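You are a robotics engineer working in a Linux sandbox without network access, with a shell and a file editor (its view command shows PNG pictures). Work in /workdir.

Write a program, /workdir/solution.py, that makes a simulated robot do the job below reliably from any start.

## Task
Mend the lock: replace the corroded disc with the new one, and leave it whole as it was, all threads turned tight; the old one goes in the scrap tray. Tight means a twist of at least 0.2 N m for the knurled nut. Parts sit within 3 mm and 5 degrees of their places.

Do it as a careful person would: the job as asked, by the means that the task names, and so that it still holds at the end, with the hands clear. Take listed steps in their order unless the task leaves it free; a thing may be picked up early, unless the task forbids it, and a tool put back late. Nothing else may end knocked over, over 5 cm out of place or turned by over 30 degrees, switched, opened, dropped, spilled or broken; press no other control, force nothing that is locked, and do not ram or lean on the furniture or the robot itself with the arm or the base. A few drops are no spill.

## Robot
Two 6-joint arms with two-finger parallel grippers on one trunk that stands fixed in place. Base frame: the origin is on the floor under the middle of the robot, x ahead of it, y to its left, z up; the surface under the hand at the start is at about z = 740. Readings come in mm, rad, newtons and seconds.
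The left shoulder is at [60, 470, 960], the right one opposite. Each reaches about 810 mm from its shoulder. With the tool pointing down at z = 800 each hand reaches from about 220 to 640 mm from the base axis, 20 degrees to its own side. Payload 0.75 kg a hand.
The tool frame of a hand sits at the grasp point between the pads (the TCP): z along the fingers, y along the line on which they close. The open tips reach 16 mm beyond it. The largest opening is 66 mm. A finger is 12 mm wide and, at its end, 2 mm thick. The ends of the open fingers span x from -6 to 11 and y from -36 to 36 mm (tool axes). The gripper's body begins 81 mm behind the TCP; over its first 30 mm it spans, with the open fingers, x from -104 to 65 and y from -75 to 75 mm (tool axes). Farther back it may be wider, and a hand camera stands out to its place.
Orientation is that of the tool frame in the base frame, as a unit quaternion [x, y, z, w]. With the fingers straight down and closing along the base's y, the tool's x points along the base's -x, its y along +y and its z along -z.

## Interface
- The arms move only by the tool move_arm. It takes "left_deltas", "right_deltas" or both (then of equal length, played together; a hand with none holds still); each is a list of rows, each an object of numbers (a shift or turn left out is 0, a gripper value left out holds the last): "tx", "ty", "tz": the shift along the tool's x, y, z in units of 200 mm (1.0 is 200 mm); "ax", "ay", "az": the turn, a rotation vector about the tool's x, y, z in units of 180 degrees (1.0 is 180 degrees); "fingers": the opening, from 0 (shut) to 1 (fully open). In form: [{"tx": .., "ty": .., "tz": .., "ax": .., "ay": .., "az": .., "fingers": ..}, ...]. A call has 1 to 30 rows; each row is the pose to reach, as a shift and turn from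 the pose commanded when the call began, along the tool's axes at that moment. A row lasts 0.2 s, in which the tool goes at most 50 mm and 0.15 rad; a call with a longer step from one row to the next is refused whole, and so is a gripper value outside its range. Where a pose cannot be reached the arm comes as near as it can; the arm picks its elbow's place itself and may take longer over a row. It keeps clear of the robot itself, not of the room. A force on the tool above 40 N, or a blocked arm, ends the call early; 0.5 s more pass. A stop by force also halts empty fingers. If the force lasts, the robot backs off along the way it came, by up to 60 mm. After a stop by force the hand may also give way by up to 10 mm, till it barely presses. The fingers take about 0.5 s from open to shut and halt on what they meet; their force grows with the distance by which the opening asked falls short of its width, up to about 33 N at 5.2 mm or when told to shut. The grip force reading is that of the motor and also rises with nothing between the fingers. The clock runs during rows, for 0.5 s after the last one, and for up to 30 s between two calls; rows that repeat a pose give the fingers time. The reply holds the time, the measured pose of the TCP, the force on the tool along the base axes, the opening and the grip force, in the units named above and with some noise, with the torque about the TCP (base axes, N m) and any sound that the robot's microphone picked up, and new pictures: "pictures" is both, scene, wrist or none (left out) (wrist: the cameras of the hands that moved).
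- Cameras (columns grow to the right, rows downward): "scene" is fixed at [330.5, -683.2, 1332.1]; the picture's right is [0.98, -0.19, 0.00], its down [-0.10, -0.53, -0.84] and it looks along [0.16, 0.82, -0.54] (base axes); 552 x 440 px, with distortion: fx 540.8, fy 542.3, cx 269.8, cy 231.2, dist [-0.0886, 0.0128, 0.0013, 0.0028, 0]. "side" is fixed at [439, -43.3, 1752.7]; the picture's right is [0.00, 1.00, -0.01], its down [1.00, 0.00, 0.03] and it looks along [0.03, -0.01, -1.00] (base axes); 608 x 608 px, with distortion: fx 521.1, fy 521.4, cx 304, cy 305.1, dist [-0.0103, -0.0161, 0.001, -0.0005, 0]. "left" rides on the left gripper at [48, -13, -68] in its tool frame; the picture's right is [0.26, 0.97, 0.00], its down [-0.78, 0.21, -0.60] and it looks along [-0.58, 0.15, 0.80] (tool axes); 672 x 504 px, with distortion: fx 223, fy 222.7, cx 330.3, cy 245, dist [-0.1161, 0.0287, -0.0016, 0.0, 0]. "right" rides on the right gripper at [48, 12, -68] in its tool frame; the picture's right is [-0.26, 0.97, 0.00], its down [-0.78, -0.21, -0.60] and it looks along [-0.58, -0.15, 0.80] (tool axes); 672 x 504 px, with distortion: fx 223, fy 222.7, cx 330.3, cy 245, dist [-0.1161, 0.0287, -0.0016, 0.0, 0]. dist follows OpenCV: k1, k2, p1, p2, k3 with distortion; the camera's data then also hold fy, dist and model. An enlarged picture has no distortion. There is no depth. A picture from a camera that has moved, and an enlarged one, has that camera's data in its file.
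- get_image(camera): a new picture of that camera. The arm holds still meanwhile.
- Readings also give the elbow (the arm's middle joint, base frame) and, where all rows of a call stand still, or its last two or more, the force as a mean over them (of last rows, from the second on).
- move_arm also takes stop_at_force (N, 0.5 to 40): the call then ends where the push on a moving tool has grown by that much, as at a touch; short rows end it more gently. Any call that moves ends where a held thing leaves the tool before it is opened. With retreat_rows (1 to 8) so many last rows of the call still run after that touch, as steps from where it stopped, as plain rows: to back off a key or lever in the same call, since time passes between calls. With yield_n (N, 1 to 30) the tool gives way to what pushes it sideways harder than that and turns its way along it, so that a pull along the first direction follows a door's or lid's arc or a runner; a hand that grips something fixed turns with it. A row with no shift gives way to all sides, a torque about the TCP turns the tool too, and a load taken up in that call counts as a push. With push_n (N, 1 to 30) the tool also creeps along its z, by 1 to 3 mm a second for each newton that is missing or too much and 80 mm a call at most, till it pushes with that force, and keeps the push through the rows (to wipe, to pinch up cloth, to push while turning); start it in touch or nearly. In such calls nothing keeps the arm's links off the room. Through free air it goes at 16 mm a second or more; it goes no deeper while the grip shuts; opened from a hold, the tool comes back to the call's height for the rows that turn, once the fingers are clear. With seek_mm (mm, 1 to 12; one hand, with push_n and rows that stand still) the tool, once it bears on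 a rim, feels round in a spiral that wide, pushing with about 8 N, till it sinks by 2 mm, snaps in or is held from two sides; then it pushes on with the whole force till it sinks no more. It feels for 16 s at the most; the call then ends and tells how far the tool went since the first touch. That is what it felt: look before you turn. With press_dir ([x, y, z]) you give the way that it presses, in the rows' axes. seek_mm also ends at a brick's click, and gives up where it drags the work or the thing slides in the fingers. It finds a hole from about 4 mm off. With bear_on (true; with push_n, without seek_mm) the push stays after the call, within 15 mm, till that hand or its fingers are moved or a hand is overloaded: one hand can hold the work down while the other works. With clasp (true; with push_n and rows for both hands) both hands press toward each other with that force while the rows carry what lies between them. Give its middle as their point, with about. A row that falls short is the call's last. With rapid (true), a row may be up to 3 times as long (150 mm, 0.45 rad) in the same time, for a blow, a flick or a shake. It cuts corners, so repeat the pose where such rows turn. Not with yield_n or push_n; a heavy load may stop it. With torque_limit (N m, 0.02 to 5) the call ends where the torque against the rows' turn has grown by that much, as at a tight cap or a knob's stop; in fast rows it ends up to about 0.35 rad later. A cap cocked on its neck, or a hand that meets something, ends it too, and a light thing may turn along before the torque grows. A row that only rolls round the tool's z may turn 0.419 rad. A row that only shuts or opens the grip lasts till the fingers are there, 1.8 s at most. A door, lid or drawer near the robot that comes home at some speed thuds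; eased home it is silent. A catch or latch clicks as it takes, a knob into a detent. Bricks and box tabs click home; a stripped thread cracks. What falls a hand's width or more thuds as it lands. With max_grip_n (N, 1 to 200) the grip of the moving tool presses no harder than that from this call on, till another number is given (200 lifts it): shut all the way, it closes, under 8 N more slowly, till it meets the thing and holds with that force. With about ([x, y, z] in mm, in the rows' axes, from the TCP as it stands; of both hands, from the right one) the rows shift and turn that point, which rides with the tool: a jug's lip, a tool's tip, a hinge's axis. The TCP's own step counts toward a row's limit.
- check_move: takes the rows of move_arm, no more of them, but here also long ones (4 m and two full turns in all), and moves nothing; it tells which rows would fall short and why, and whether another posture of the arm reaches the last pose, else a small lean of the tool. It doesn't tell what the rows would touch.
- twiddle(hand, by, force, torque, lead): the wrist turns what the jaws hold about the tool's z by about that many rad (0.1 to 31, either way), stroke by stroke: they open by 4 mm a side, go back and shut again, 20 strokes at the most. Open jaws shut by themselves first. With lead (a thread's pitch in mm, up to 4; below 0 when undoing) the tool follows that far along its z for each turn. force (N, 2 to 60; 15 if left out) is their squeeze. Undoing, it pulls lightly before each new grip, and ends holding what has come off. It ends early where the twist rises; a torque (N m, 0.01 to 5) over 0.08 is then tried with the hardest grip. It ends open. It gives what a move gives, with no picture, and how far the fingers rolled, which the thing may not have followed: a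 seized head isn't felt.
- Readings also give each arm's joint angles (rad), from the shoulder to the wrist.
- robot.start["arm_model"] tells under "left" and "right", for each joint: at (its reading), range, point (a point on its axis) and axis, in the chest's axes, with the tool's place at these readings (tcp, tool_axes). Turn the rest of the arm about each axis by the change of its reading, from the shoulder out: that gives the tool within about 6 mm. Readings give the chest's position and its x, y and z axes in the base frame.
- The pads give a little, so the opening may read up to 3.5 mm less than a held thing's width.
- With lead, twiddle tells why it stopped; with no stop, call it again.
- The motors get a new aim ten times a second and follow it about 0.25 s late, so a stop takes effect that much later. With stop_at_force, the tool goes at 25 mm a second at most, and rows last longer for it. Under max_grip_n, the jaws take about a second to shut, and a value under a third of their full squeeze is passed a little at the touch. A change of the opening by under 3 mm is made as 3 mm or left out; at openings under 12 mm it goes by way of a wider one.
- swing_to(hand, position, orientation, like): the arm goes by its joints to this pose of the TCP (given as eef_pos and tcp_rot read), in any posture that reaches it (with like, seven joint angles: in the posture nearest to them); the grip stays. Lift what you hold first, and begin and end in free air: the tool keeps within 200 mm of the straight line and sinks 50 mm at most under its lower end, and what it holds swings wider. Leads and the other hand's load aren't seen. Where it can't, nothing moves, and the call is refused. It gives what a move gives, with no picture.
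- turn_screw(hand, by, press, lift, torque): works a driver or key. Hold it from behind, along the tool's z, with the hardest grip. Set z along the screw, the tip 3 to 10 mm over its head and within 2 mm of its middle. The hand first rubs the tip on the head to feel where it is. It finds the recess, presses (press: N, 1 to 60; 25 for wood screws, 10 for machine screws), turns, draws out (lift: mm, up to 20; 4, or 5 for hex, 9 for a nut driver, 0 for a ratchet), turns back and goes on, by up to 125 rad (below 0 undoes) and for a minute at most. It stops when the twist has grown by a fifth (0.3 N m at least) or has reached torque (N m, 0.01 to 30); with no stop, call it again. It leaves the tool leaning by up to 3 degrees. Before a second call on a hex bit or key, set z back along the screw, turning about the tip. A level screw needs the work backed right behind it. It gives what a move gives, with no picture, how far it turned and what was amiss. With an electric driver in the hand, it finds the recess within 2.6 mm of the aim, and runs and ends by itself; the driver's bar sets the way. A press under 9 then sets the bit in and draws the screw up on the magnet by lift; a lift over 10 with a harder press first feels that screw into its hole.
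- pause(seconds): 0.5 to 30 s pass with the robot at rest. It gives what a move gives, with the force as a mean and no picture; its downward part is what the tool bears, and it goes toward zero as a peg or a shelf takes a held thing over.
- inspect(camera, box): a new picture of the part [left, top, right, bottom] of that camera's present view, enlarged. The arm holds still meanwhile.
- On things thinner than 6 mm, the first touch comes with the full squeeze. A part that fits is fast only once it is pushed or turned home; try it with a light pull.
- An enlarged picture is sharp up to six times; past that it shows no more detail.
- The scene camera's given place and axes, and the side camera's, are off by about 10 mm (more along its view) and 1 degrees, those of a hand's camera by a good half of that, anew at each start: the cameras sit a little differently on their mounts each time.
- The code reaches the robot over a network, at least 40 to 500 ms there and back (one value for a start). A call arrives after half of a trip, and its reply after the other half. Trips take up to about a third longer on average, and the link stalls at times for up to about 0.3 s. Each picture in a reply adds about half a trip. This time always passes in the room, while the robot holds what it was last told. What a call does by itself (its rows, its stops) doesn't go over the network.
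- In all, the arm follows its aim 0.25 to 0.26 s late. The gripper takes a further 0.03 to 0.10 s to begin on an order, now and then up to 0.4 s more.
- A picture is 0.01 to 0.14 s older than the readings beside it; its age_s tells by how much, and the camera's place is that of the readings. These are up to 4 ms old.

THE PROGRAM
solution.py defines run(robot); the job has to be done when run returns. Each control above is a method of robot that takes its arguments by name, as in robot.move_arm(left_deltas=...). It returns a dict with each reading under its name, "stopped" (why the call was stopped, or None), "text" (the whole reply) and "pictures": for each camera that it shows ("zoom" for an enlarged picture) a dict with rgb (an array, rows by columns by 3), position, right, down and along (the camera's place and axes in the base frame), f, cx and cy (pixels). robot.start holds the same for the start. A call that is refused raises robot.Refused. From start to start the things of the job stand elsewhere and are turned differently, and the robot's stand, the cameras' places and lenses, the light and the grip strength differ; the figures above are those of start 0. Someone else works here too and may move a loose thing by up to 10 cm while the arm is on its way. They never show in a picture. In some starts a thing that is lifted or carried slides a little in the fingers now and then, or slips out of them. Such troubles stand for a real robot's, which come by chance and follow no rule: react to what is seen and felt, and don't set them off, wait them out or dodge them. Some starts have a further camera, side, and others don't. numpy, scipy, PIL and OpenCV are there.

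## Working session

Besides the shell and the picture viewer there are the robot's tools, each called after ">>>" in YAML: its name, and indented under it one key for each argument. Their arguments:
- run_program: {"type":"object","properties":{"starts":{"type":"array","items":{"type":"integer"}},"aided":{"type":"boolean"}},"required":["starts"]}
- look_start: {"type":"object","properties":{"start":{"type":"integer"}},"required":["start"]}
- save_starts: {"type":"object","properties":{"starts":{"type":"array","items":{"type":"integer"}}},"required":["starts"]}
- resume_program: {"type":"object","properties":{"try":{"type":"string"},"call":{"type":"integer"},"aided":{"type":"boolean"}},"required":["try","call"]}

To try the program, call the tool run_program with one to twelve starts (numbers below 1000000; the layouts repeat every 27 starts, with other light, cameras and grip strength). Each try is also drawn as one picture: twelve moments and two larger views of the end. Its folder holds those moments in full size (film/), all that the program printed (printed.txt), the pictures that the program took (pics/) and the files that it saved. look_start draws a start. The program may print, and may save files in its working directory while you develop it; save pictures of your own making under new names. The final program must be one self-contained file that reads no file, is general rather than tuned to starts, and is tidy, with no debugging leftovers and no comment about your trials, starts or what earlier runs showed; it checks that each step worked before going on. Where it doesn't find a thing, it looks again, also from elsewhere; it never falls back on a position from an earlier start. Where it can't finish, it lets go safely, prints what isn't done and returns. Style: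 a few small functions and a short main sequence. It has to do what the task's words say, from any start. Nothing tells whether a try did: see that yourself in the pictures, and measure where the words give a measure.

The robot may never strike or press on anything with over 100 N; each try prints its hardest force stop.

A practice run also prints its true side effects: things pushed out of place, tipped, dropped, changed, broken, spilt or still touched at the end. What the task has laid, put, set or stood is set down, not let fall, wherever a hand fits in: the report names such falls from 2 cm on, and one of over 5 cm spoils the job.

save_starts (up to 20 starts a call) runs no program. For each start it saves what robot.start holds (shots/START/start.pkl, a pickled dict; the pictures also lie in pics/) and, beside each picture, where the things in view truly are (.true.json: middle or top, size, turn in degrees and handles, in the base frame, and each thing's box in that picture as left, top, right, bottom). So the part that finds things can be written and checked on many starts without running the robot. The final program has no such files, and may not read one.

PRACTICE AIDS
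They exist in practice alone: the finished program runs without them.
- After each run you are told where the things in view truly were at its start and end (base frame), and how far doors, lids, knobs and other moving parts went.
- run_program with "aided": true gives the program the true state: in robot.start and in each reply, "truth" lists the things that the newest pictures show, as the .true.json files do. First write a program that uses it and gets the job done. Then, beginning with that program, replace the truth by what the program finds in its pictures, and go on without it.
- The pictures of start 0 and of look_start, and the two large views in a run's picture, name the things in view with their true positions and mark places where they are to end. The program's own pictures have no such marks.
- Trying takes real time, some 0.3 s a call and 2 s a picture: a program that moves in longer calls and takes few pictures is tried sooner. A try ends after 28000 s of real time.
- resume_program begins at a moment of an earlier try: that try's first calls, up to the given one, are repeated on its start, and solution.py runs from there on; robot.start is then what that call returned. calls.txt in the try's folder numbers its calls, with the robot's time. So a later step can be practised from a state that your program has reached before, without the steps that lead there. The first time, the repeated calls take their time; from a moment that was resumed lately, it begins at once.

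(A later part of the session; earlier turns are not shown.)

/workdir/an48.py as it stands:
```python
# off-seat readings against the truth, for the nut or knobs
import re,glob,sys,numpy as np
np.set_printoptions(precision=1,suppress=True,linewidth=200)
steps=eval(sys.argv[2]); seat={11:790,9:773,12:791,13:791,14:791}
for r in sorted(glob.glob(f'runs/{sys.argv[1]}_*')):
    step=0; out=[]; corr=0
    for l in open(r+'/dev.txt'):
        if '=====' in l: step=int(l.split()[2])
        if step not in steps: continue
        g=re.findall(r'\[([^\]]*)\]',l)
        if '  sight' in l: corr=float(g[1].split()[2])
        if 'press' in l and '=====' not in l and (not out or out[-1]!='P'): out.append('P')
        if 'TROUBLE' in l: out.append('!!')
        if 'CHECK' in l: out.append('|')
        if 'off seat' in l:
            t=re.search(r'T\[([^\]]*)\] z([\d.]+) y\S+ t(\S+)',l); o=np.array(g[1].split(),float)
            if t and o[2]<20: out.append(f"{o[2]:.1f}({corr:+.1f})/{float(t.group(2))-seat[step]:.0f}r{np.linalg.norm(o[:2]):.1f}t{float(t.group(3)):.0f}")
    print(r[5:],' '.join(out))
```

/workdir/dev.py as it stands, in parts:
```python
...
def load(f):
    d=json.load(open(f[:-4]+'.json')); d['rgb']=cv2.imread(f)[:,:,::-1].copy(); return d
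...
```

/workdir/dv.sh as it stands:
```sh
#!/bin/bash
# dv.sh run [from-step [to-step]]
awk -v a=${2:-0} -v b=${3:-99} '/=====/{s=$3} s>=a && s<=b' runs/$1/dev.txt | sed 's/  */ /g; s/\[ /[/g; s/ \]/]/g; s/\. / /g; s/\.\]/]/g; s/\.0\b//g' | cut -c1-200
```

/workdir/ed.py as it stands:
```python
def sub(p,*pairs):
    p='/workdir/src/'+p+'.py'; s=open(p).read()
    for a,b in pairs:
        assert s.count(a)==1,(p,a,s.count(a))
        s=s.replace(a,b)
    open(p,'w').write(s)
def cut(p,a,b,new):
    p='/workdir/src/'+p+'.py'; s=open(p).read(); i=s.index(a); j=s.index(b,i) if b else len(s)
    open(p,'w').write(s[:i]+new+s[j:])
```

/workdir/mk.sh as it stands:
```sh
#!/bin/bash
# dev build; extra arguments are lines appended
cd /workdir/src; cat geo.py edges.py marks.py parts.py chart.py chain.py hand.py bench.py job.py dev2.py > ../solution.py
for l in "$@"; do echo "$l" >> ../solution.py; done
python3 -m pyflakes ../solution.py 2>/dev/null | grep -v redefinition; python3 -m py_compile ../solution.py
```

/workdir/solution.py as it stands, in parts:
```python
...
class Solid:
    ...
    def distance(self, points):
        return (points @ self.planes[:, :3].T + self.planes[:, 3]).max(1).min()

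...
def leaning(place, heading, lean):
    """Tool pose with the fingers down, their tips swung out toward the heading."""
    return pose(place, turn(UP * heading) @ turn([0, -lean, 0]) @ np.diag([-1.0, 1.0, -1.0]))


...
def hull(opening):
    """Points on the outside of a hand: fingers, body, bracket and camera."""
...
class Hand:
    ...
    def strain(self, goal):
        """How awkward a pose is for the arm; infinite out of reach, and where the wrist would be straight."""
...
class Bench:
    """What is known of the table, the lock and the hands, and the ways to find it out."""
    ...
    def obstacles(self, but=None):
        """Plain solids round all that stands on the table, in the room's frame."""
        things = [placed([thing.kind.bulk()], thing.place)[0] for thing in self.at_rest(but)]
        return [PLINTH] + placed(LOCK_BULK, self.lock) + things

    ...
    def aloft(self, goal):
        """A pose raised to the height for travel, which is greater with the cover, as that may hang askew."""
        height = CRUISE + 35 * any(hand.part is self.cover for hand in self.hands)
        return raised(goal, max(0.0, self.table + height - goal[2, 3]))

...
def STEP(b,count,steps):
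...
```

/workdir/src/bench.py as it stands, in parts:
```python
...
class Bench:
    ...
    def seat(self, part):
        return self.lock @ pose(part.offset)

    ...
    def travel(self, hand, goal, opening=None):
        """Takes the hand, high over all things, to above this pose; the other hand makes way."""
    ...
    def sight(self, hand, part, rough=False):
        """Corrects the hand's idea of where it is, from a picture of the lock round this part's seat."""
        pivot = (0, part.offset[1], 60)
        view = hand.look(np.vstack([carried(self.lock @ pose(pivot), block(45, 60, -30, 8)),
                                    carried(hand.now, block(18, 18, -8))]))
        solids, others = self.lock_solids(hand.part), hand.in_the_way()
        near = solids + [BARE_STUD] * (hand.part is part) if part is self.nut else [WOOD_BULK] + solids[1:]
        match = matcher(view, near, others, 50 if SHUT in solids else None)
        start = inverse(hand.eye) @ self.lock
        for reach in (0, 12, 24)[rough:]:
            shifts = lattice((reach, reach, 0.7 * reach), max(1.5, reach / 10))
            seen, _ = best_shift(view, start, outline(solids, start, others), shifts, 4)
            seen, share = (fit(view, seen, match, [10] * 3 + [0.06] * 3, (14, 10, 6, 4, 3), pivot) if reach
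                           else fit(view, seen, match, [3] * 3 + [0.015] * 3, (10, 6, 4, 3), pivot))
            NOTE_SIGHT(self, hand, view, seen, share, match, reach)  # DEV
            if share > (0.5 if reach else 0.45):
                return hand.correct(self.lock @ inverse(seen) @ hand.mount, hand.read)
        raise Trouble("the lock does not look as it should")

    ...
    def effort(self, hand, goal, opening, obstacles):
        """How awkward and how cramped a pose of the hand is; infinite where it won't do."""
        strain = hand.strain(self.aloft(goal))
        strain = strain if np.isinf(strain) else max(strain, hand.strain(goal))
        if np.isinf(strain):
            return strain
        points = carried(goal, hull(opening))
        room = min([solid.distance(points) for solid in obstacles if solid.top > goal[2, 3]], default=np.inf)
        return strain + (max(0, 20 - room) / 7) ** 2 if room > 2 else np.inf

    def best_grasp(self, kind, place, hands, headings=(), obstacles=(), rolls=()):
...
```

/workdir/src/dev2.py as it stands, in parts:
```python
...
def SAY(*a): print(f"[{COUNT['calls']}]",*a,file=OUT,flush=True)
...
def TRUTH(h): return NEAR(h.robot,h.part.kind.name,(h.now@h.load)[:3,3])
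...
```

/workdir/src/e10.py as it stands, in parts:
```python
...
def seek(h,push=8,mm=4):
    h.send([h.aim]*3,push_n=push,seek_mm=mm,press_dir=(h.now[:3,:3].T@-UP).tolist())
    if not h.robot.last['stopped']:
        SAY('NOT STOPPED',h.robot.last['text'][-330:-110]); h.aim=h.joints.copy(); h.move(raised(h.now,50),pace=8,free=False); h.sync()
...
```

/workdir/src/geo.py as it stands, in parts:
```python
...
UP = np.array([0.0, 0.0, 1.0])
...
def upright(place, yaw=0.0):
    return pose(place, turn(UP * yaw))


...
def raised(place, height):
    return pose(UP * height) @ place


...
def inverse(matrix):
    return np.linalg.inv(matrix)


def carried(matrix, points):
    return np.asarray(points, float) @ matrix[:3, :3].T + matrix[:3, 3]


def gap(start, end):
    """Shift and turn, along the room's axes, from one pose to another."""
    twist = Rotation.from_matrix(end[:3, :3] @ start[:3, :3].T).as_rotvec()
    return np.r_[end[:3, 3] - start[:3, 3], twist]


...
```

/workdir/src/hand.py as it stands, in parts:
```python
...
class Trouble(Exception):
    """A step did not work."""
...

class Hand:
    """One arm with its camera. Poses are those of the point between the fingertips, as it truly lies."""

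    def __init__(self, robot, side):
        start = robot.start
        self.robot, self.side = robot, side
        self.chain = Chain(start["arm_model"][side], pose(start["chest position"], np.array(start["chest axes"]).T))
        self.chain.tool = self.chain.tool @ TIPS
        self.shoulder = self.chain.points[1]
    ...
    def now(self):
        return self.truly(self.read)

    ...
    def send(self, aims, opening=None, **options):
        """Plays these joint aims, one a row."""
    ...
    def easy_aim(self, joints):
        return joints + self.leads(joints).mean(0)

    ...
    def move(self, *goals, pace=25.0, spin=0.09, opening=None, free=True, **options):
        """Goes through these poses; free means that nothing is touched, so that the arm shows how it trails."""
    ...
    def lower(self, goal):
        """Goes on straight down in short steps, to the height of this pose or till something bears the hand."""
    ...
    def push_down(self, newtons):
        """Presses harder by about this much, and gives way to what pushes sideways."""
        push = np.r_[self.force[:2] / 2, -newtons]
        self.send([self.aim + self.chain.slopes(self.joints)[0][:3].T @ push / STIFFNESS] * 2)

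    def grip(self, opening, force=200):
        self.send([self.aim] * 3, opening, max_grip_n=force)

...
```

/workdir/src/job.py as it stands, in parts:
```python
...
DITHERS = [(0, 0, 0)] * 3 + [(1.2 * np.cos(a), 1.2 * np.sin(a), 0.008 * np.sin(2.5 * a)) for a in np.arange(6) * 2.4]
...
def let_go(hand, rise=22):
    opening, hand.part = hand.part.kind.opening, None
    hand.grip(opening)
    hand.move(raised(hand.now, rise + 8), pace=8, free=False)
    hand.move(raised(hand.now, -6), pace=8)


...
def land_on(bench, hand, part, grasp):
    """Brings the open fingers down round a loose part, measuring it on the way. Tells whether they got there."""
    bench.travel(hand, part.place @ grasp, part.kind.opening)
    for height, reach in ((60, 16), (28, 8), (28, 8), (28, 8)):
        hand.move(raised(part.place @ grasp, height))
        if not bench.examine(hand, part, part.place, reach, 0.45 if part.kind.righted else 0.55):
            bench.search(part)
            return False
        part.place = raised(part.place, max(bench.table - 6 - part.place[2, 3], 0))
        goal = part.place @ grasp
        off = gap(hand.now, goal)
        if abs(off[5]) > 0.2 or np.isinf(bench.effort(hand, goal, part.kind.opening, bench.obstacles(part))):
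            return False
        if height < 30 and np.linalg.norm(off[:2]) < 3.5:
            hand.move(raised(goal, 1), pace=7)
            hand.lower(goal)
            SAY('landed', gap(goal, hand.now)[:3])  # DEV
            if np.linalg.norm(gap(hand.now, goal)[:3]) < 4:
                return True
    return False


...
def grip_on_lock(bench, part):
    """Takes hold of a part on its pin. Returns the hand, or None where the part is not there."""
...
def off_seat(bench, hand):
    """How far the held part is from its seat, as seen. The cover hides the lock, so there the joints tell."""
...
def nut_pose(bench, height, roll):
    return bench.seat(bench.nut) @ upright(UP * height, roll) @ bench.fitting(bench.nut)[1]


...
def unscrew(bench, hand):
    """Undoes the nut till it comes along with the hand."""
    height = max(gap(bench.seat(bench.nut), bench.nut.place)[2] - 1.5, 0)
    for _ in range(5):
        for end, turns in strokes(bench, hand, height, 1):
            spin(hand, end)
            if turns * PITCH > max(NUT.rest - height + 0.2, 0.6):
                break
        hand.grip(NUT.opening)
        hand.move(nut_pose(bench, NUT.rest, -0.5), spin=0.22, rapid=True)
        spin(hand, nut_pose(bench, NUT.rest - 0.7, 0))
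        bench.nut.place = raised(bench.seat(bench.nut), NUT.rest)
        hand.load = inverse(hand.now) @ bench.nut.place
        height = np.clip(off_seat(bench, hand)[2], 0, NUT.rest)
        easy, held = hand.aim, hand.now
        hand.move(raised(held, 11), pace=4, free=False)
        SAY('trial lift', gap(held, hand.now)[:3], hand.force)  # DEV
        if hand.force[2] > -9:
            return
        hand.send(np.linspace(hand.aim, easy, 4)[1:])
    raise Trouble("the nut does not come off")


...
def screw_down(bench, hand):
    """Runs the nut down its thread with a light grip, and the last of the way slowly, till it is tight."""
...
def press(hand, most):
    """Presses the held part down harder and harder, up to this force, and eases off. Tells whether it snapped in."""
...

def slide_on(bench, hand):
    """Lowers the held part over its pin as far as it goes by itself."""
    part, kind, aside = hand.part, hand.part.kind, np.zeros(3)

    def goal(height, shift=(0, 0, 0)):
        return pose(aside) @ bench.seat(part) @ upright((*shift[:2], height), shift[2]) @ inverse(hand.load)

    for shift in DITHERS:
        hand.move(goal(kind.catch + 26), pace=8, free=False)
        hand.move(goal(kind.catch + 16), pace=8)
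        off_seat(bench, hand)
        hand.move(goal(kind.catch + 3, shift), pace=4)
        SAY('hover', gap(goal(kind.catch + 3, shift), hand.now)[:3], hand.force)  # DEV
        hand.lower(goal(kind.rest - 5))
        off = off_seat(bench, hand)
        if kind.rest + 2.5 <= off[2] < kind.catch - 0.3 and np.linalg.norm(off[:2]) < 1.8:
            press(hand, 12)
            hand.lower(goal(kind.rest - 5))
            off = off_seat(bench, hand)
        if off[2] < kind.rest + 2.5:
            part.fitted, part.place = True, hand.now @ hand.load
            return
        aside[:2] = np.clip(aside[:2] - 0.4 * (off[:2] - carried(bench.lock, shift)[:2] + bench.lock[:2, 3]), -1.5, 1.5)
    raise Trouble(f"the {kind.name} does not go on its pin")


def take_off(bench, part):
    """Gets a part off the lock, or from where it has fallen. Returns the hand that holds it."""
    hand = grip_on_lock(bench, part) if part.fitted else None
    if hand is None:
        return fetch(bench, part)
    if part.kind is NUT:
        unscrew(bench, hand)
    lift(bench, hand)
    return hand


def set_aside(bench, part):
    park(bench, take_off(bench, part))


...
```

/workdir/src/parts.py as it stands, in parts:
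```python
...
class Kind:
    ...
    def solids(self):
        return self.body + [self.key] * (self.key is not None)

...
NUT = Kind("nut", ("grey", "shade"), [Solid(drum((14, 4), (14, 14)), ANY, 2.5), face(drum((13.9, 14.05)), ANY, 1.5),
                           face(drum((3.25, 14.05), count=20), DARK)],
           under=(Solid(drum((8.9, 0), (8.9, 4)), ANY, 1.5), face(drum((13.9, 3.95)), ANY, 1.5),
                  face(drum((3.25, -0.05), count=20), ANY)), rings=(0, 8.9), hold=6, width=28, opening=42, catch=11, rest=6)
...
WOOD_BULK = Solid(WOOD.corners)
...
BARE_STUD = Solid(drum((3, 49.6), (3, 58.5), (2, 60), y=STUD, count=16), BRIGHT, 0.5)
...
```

```bash
cd /workdir && ./mk.sh && cat > var.txt <<'E'
{'cur':[],
 'mid':[("[3] * 3 + [0.015] * 3","[3] * 3 + [0.004] * 3")],
 'tight':[("[3] * 3 + [0.015] * 3","[3] * 3 + [0.001] * 3")],
}
E
time timeout 570 python3 an46.py 033 "[(9,),(12,13,14)]"; python3 an48.py 033 "[12,13,14]"
```

```text
(9,) cur high 15 mean [-0.83  0.08  0.57 -0.39] rms [0.93 0.93 0.61 0.55] max [1.7  2.82 1.11 0.93] share 0.86
(9,) cur low 11 mean [-0.48  0.34  0.23 -0.01] rms [0.75 1.01 0.27 0.55] max [1.55 2.81 0.73 0.88] share 0.79
(9,) mid high 15 mean [-0.85  0.05  0.53 -0.44] rms [0.94 0.92 0.59 0.61] max [1.71 2.8  1.05 0.97] share 0.87
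(9,) mid low 11 mean [-0.47  0.34  0.22 -0.01] rms [0.75 1.   0.26 0.54] max [1.54 2.81 0.7  0.91] share 0.81
(9,) tight high 15 mean [-0.84  0.01  0.46 -0.46] rms [0.92 0.93 0.54 0.63] max [1.7  2.76 0.98 0.86] share 0.86
(9,) tight low 11 mean [-0.46  0.35  0.15  0.09] rms [0.76 1.01 0.23 0.61] max [1.54 2.82 0.67 0.93] share 0.77
(12, 13, 14) cur high 50 mean [ 0.13 -0.07 -0.1  -0.38] rms [0.67 0.4  0.22 0.58] max [1.86 1.25 1.14 1.87] share 0.47
(12, 13, 14) cur low 57 mean [-0.26  0.01  0.34 -0.51] rms [0.46 0.32 0.52 0.55] max [1.61 0.93 1.28 1.77] share 0.6
(12, 13, 14) mid high 50 mean [ 0.12 -0.09 -0.14 -0.47] rms [0.65 0.38 0.32 0.61] max [1.88 1.09 1.   1.97] share 0.59
(12, 13, 14) mid low 57 mean [-0.29 -0.01  0.36 -0.66] rms [0.46 0.32 0.49 0.68] max [1.76 0.92 1.23 1.79] share 0.6
(12, 13, 14) tight high 50 mean [ 0.09 -0.06 -0.09 -0.42] rms [0.62 0.37 0.26 0.57] max [1.87 1.09 1.39 2.03] share 0.59
(12, 13, 14) tight low 57 mean [-0.37 -0.01  0.48 -0.61] rms [0.53 0.32 0.58 0.64] max [1.84 0.94 1.57 2.1 ] share 0.54
033_start248 
033_start249 1.7(+1.0)/0r1.0t1 P | 8.6(-0.3)/9r2.1t1 8.6(+0.1)/9r4.6t2 8.7(-0.3)/9r1.3t1 8.7(-0.3)/9r3.7t2 9.2(+0.6)/9r2.3t1 8.7(-0.2)/9r3.8t2 0.9(+0.2)/0r1.3t2 P | 8.6(-0.8)/9r3.9t1 1.2(+1.0)/0r1.5t1 P |
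033_start250 9.8(+0.9)/9r1.9t1 1.5(+0.9)/0r0.7t2 P | 8.7(+0.3)/8r1.1t1 9.5(-0.1)/9r2.7t1 1.4(+0.6)/0r0.4t1 P | 8.4(-0.0)/9r1.0t1 P 6.3(-0.4)/6r0.8t2 1.7(+1.5)/0r0.2t2 P |
033_start251 9.2(-0.1)/9r1.5t1 0.7(+0.2)/1r0.9t0 P | 9.2(+0.4)/9r4.3t2 8.5(-0.6)/9r1.3t2 P 8.2(-0.2)/8r0.9t2 8.4(+0.3)/9r2.1t1 8.2(+0.2)/8r1.5t1 P -0.5(+0.2)/0r0.5t0 P !! 8.8(+0.1)/9r2.3t1 8.2(-1.0)/8r1.1t2 P 8.0(-0.2)/8r1.1t2 8.1(+0.3)/8r1.0t2 P 0.2(+0.4)/0r1.0t2 P | 7.1(+0.4)/7r1.0t2 P -1.0(-0.2)/-1r1.2t1 P |
033_start252 
033_start253 8.7(+0.4)/8r0.4t2 9.5(-0.1)/9r3.9t2 9.6(+0.1)/9r1.5t1 9.5(-0.0)/9r3.2t1 9.7(+0.3)/9r2.8t2 9.5(+0.2)/9r3.3t1 0.1(-1.0)/0r0.7t2 P | -0.3(-1.0)/1r0.2t0 P | 8.6(+0.1)/9r4.1t0 0.5(-0.2)/0r0.5t1 P |
033_start255 7.9(+0.4)/7r0.1t1 P 0.0(-0.0)/-1r0.4t1 P | 0.6(-0.0)/1r0.6t0 P | 8.1(+0.7)/7r0.6t2 P 1.2(-0.1)/0r0.7t1 P |
033_start256 -0.2(-1.5)/0r0.7t2 P | 7.3(-0.1)/7r0.4t2 P -0.1(-0.2)/0r0.6t3 P | 8.8(+0.1)/9r2.6t1 8.8(+0.3)/9r2.8t1 8.8(+0.2)/8r0.6t1 8.9(+0.1)/9r4.4t0 0.7(+0.3)/0r0.6t2 P |
033_start257 1.8(+1.0)/0r0.7t1 P | 0.9(+0.2)/1r0.5t0 P | 1.7(+1.0)/0r1.0t2 P |
033_start259 
033_start262 1.1(+0.1)/0r0.7t1 P | 1.6(+0.9)/0r0.6t1 P | 1.2(+1.4)/0r0.8t1 P |
033_start265 
real	1m34.944s
user	2m43.217s
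sys	0m9.303s
```

```bash
cd /workdir && python3 - <<'E'
from ed import *
sub('bench',("""        near = solids + [BARE_STUD] * (hand.part is part) if part is self.nut else [WOOD_BULK] + solids[1:]
""","""        near = [WOOD_BULK] + solids[1:] + [BARE_STUD] * (hand.part is self.nut)
"""),("[3] * 3 + [0.015] * 3","[3] * 3 + [0.002] * 3"))
sub('hand',("""    def grip(self, opening, force=200):""","""    def seek(self):
        \"\"\"Presses lightly down and feels round for a pin. After that, the commanded pose is only roughly known.\"\"\"
        with contextlib.suppress(Trouble):
            self.send([self.aim] * 3, push_n=8, seek_mm=4, press_dir=(-self.now[2, :3]).tolist())
        self.aim, self.adrift = self.easy_aim(self.joints), True

    def tug(self):
        \"\"\"Pulls gently at what the hand holds, and tells whether that is fast.\"\"\"
        start = self.now[2, 3]
        for _ in range(14):
            self.push_down(-3)
            SAY('tug', round(self.now[2, 3] - start, 1), self.force)  # DEV
            if self.now[2, 3] > start + 4.5:
                return False
            if self.force[2] < -11:
                self.push_down(-self.force[2] - 2)
                break
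        return True

    def grip(self, opening, force=200):"""))
cut('job','''        easy, held = hand.aim, hand.now''','''    raise Trouble("the nut does not come off")''','''        if not hand.tug():
            return
''')
cut('job','def slide_on','def take_off','''def carrying(bench, hand, height, shift):
    """The hand's pose with the held part this high over its seat, and shifted (mm, mm, rad)."""
    return bench.seat(hand.part) @ upright((*shift[:2], height), shift[2]) @ inverse(hand.load)


def hover(bench, hand, shift):
    """Measures where the held part is, and brings it to just over the tip of its pin."""
    catch = hand.part.kind.catch
    hand.move(carrying(bench, hand, catch + 26, shift), pace=8, free=False)
    hand.move(carrying(bench, hand, catch + 16, shift), pace=8)
    off_seat(bench, hand)
    hand.move(carrying(bench, hand, catch + 3, shift), pace=4)
    SAY('hover', gap(carrying(bench, hand, catch + 3, shift), hand.now)[:3], hand.force, TRUTH(hand))  # DEV


def slide_on(bench, hand):
    """Lowers the held part over its pin as far as it goes by itself."""
    part, kind, aside = hand.part, hand.part.kind, np.zeros(3)
    for shift in DITHERS:
        hover(bench, hand, aside + shift)
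        hand.lower(carrying(bench, hand, kind.rest - 5, aside))
        off = off_seat(bench, hand)
        if kind.rest + 2.5 <= off[2] < kind.catch - 0.3 and np.linalg.norm(off[:2]) < 1.8:
            press(hand, 12)
            hand.lower(carrying(bench, hand, kind.rest - 5, aside))
            off = off_seat(bench, hand)
        if off[2] < kind.rest + 2.5:
            part.fitted, part.place = True, hand.now @ hand.load
            return
        aside[:2] = np.clip(aside[:2] - 0.4 * (off[:2] @ bench.lock[:2, :2] - shift[:2]), -1.5, 1.5)
    raise Trouble(f"the {kind.name} does not go on its pin")


def start_thread(bench, hand):
    """Feels the held nut onto its stud and turns it a little, till a tug shows that the thread has caught."""
    nut, aside = bench.nut, np.zeros(3)
    for _ in range(5):
        hover(bench, hand, aside)
        hand.seek()
        lies = hand.now @ hand.load
        off = gap(bench.seat(nut), lies)
        SAY('sought', off[:3], hand.force, TRUTH(hand))  # DEV
        if np.linalg.norm(off[:2]) < 8:
            hand.move(lies @ upright(-UP, -0.8) @ inverse(hand.load), spin=0.12, free=False)
        if hand.tug():
            nut.fitted, nut.place = True, raised(bench.seat(nut), NUT.rest)
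            return
        hand.aim = hand.easy_aim(hand.joints)
        bench.travel(hand, nut_pose(bench, 0, 0))
        aside[:2] = np.clip(aside[:2] - 0.15 * off[:2] @ bench.lock[:2, :2], -3, 3)
    raise Trouble("the nut does not catch its thread")


''')
sub('job',("""    slide_on(bench, hand)
    if part.kind is NUT:
        screw_down(bench, hand)
""","""    if part.kind is NUT:
        start_thread(bench, hand)
        let_go(hand)
        if grip_on_lock(bench, part) is None:
            raise Trouble("the nut did not stay on its stud")
        screw_down(bench, hand)
    else:
        slide_on(bench, hand)
"""))
E
head -20 src/geo.py; grep -n "def gap" -A6 src/geo.py
```

```text
import itertools
from dataclasses import dataclass, replace

import cv2
import numpy as np
from scipy.optimize import least_squares
from scipy.spatial import ConvexHull
from scipy.spatial.transform import Rotation

UP = np.array([0.0, 0.0, 1.0])


def pose(place=(0, 0, 0), axes=np.eye(3)):
    matrix = np.eye(4)
    matrix[:3, :3], matrix[:3, 3] = axes, place
    return matrix


def turn(vector):
    return Rotation.from_rotvec(vector).as_matrix()
51:def gap(start, end):
52-    """Shift and turn, along the room's axes, from one pose to another."""
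53-    twist = Rotation.from_matrix(end[:3, :3] @ start[:3, :3].T).as_rotvec()
54-    return np.r_[end[:3, 3] - start[:3, 3], twist]
55-
56-
57-def between(start, end, share):
```

```bash
cd /workdir && ./dv.sh 033_start259 9 9 | head -48; grep -n "^\[.*lock \|=====" runs/033_start259/dev.txt | head -20
```

```text
[246] ===== 9 put on the new disc t None real 471
[246] grasp new disc left 0.7 -68 0.2
[246] grasp new disc left 14.5 -30 0.5
[250] examine new disc up 0.94 [2.7 3.3 -1.4] [2.4 -2.7 44.8] at [562.7 23.3 738.8] 44.8 T[557 17 746] z740 y-46 t0
[250] grasp new disc left 15 -27 0.5
[255] examine new disc up 0.94 [-0.1 -0.5 -0.2] [3.3 -1.4 0.1] at [562.6 22.8 738.5] 44.8 T[557 17 746] z740 y-46 t0
[257] examine new disc up 0.82 [-0.8 -2.1 0.1] [3.2 -1.2 -0.1] at [561.8 20.7 738.6] 44.7 T[557 17 746] z740 y-46 t0
[257] grasp new disc left 16.1 -39 0.5
[262] examine new disc up 0.95 [0.7 1.5 -0.8] [2.6 -1.9 -0.1] at [562.5 22.2 737.8] 44.5 T[557 17 746] z740 y-46 t0
[262] grasp new disc left 15.7 -27 0.5
[267] examine new disc up 0.94 [0.3 1.1 1.2] [3.4 -1.3 0.5] at [562.8 23.3 739.1] 44.9 T[557 17 746] z740 y-46 t0
[269] examine new disc up 0.89 [-0.9 -2.4 -0.5] [3.2 -1.2 -0.2] at [561.9 20.9 738.6] 44.7 T[557 17 746] z740 y-46 t0
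[269] grasp new disc left 16.2 -39 0.5
[274] examine new disc up 0.95 [0.3 1 -0.6] [2.6 -1.8 -0.2] at [562.2 21.9 738] 44.5 T[557 17 746] z740 y-46 t0
[274] grasp new disc left 15.7 -28 0.5
[279] examine new disc up 0.95 [0.7 0.9 0.5] [3.3 -1.4 0.3] at [562.9 22.8 738.5] 44.8 T[557 17 746] z740 y-46 t0
[281] examine new disc up 0.87 [-1.2 -1.9 0.2] [3.2 -1.3 -0.1] at [561.7 20.9 738.7] 44.7 T[557 17 746] z740 y-46 t0
[281] TROUBLE the new disc can't be taken
[283] grasp new disc left 16.2 -39 0.5
[287] examine new disc up 0.95 [0.5 1.3 -0.7] [2.6 -1.8 -0.2] at [562.2 22.2 738] 44.5 T[557 17 746] z740 y-46 t0
[287] grasp new disc left 15.6 -28 0.5
[292] examine new disc up 0.94 [0.4 0.7 0.9] [3.3 -1.3 0.4] at [562.6 22.9 739] 44.9 T[557 17 746] z740 y-46 t0
[294] examine new disc up 0.86 [-0.6 -2.1 -0.2] [3.2 -1.3 -0.2] at [561.9 20.8 738.7] 44.7 T[557 17 746] z740 y-46 t0
[294] grasp new disc left 16.1 -39 0.5
[299] examine new disc up 0.94 [0.3 1.4 -0.9] [2.6 -1.9 -0.1] at [562.3 22.3 737.9] 44.5 T[557 17 746] z740 y-46 t0
[299] grasp new disc left 15.6 -27 0.5
[304] examine new disc up 0.93 [0.5 0.8 0.6] [3.3 -1.3 0.4] at [562.7 23.1 738.5] 44.9 T[557 17 746] z740 y-46 t0
[306] examine new disc up 0.84 [-1.2 -2.4 0.3] [3.3 -1.2 -0.1] at [561.6 20.7 738.8] 44.7 T[557 17 746] z740 y-46 t0
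[306] grasp new disc left 16 -39 0.5
[311] examine new disc up 0.95 [0.9 1.2 -0.8] [2.6 -1.9 -0.2] at [562.5 21.9 738] 44.5 T[557 17 746] z740 y-46 t0
[311] grasp new disc left 15.6 -28 0.5
[316] examine new disc up 0.94 [0.3 1.1 0.7] [3.3 -1.4 0.4] at [562.8 23 738.7] 44.9 T[557 17 746] z740 y-46 t0
[318] examine new disc up 0.86 [-0.9 -2.2 -0.1] [3.2 -1.2 -0.1] at [561.9 20.8 738.6] 44.7 T[557 17 746] z740 y-46 t0
[318] TROUBLE the new disc can't be taken
[320] grasp new disc left 16.1 -39 0.5
[324] examine new disc up 0.95 [0.6 1.3 -0.7] [2.6 -1.9 -0.1] at [562.4 22.1 737.8] 44.6 T[557 17 746] z740 y-46 t0
[324] grasp new disc left 15.7 -27 0.5
[329] examine new disc up 0.93 [0.1 0.8 0.8] [3.3 -1.3 0.3] at [562.6 22.9 738.6] 44.8 T[557 17 746] z740 y-46 t0
[331] examine new disc up 0.86 [-0.7 -2.3 0.1] [3.3 -1.2 -0] at [561.8 20.6 738.8] 44.8 T[557 17 746] z740 y-46 t0
[331] grasp new disc left 16 -39 0.5
[336] examine new disc up 0.94 [0.5 1.6 -0.7] [2.6 -1.9 -0.2] at [562.3 22.2 738.1] 44.6 T[557 17 746] z740 y-46 t0
[336] grasp new disc left 15.6 -27 0.5
[341] examine new disc up 0.95 [0.3 0.9 0.7] [3.3 -1.4 0.3] at [562.7 23.1 738.8] 44.9 T[557 17 746] z740 y-46 t0
[343] examine new disc up 0.84 [-0.8 -2.3 -0.1] [3.2 -1.2 -0.1] at [561.8 20.8 738.7] 44.7 T[557 17 746] z740 y-46 t0
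[343] grasp new disc left 16.1 -39 0.5
[348] examine new disc up 0.95 [0.5 1.2 -0.9] [2.6 -1.9 -0.1] at [562.4 22 737.8] 44.5 T[557 17 746] z740 y-46 t0
[348] grasp new disc left 15.7 -27 0.5
[353] examine new disc up 0.94 [0.2 1.3 1] [3.3 -1.4 0.4] at [562.6 23.3 738.7] 44.8 T[557 17 746] z740 y-46 t0
1:[0] ===== 0 ready the hands t 0.0 real 0
2:[4] ===== 1 find the lock, the tray and the new disc t None real 5
3:[8] lock in view left 0.57
4:[9] lock in view left 0.94
5:[18] lock in view right 0.88
8:[21] lock [470.7  26.3 740.2] -0.4367862111843697 disc [560.   20.  740.2] tray [418.  284.  740.2]
9:[21] ===== 2 take off knob 1 t None real 34
20:[44] ===== 3 take off knob 2 t 71.1 real 72
31:[68] ===== 4 take off knob 3 t 108.0 real 108
42:[91] ===== 5 take off the nut t 143.9 real 142
72:[190] ===== 6 take off the cover t 400.5 real 376
82:[217] ===== 7 find the corroded disc t 450.3 real 423
86:[222] ===== 8 lay the corroded disc in the tray t None real 429
97:[246] ===== 9 put on the new disc t None real 471
```

```bash
cd /workdir && sed -i 's/^import itertools$/import contextlib\nimport itertools/' src/geo.py && ./mk.sh && cat > an49.py <<'E'
import pickle,sys,os
src=open('solution.py').read(); os.chdir('/tmp'); G={}; exec(compile(src,'solution','exec'),G); globals().update(G)
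run,step=sys.argv[1],int(sys.argv[2])
class R: start=pickle.load(open(f'/workdir/runs/{run}/start.pkl','rb')); last=start; Refused=KeyError
G['RESUME']=(run,step); b=Bench(R); STEP(b,step,[('x',)]*20)
part=b.new_disc; place=upright((*eval(sys.argv[3]),739),0); obs=b.obstacles(part)
for hand in b.hands:
    print(hand.side, hand.error[:3], np.degrees(hand.error[3:]))
    for h in range(-110,111,10):
        row=[]
        for lean in np.arange(0.35,0.85,0.05):
            goal=place@leaning((0,0,3.5),np.radians(h),lean); s=max(hand.strain(b.aloft(goal)),hand.strain(goal))
            pts=carried(goal,hull(38)); d=[(o.distance(pts),k) for k,o in enumerate(obs) if o.top>goal[2,3]]
            row.append('    -     ' if np.isinf(s) else f'{s:4.1f}/{min(d)[0]:3.0f}:{min(d)[1]}')
        if any('/' in r for r in row): print(f'{h:4d}',' '.join(row))
E
python3 an49.py 033_start259 9 "(562,22)"; grep -n "def leaning" -A8 src/geo.py
```

```text
left [2.9 3.6 0.8] [-2.6 -1.  10.5]
 -70     -          -          -          -          -          -       4.6/ -3:1  2.7/ -7:1  1.6/-11:1  1.1/-11:1
 -60     -          -          -          -       4.7/ -1:3  2.3/ -5:3  0.8/ -8:3  0.4/ -8:3  1.6/-12:1  3.6/-17:3
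 -50     -          -          -       4.5/  1:4  1.8/ -1:3  0.4/ -5:3  0.5/ -9:3  2.0/-14:3     -          -     
 -40     -          -          -       2.9/  1:4  0.8/ -1:4  0.2/ -5:3  1.4/ -9:3  3.8/-14:3     -          -     
 -30     -          -       5.9/  4:4  2.5/  2:4  0.6/ -1:3  0.4/ -5:3  1.9/ -9:3     -          -          -     
 -20     -          -          -       3.2/ -0:13  1.1/ -1:3  0.3/ -5:3  1.6/ -9:3  3.9/-14:3     -          -     
 -10     -          -          -       5.4/ -6:13  2.6/ -2:6  1.0/ -5:3  0.8/ -9:3  2.3/-14:3  4.8/-17:3     -     
   0     -          -          -          -       6.0/ -1:13  3.5/ -5:3  1.9/ -9:3  1.2/-14:3  1.9/-17:3  3.9/-12:1
  10     -          -          -          -          -          -       6.8/ -9:3  5.1/-14:3  3.8/-17:3  2.9/-12:1
right [ 2.8 -2.4  1.1] [ 3.3  0.6 -5.1]
  10     -          -          -          -          -          -          -       6.6/-14:3  4.9/-17:3  4.8/-12:1
  20     -          -          -          -          -          -       4.4/ -9:3  3.1/-14:3  3.8/-17:3     -     
  30     -          -          -          -          -       4.7/ -5:3  2.5/ -9:3  2.7/-14:3     -          -     
  40     -          -          -          -          -       4.0/ -5:3  2.1/ -9:3  2.7/-14:3     -          -     
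  50     -          -          -          -          -       5.0/ -5:3  2.4/ -9:3  2.3/-14:3  4.2/-17:3     -     
  60     -          -          -          -          -          -       4.6/ -7:3  2.7/ -7:3  2.8/-12:1  4.6/-12:1
  70     -          -          -          -          -          -          -          -       4.7/-10:1  3.8/-10:1
```

```bash
cd /workdir && python3 - <<'E'
from ed import *
sub('bench',("""        points = carried(goal, hull(opening))
        room = min([solid.distance(points) for solid in obstacles if solid.top > goal[2, 3]], default=np.inf)
        return strain + (max(0, 20 - room) / 7) ** 2 if room > 2 else np.inf
""","""        room = clearance(goal, opening, obstacles)
        return strain + (max(0, 20 - room) / 7) ** 2 + max(0, 5 - room) ** 2 / 3 if room > -1 else np.inf
"""))
sub('hand',("""class Hand:""","""def clearance(place, opening, obstacles):
    \"\"\"How far a hand in this pose keeps from those obstacles that stand higher than its fingertips.\"\"\"
    points = carried(place, hull(opening))
    return min([solid.distance(points) for solid in obstacles if solid.top > place[2, 3]], default=np.inf)


class Hand:"""))
sub('job',("""np.isinf(bench.effort(hand, goal, part.kind.opening, bench.obstacles(part))):""","""clearance(goal, part.kind.opening, bench.obstacles(part)) < -4:"""))
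E
./mk.sh; cp -r src bak/src_036
```

```text
(no output)
```

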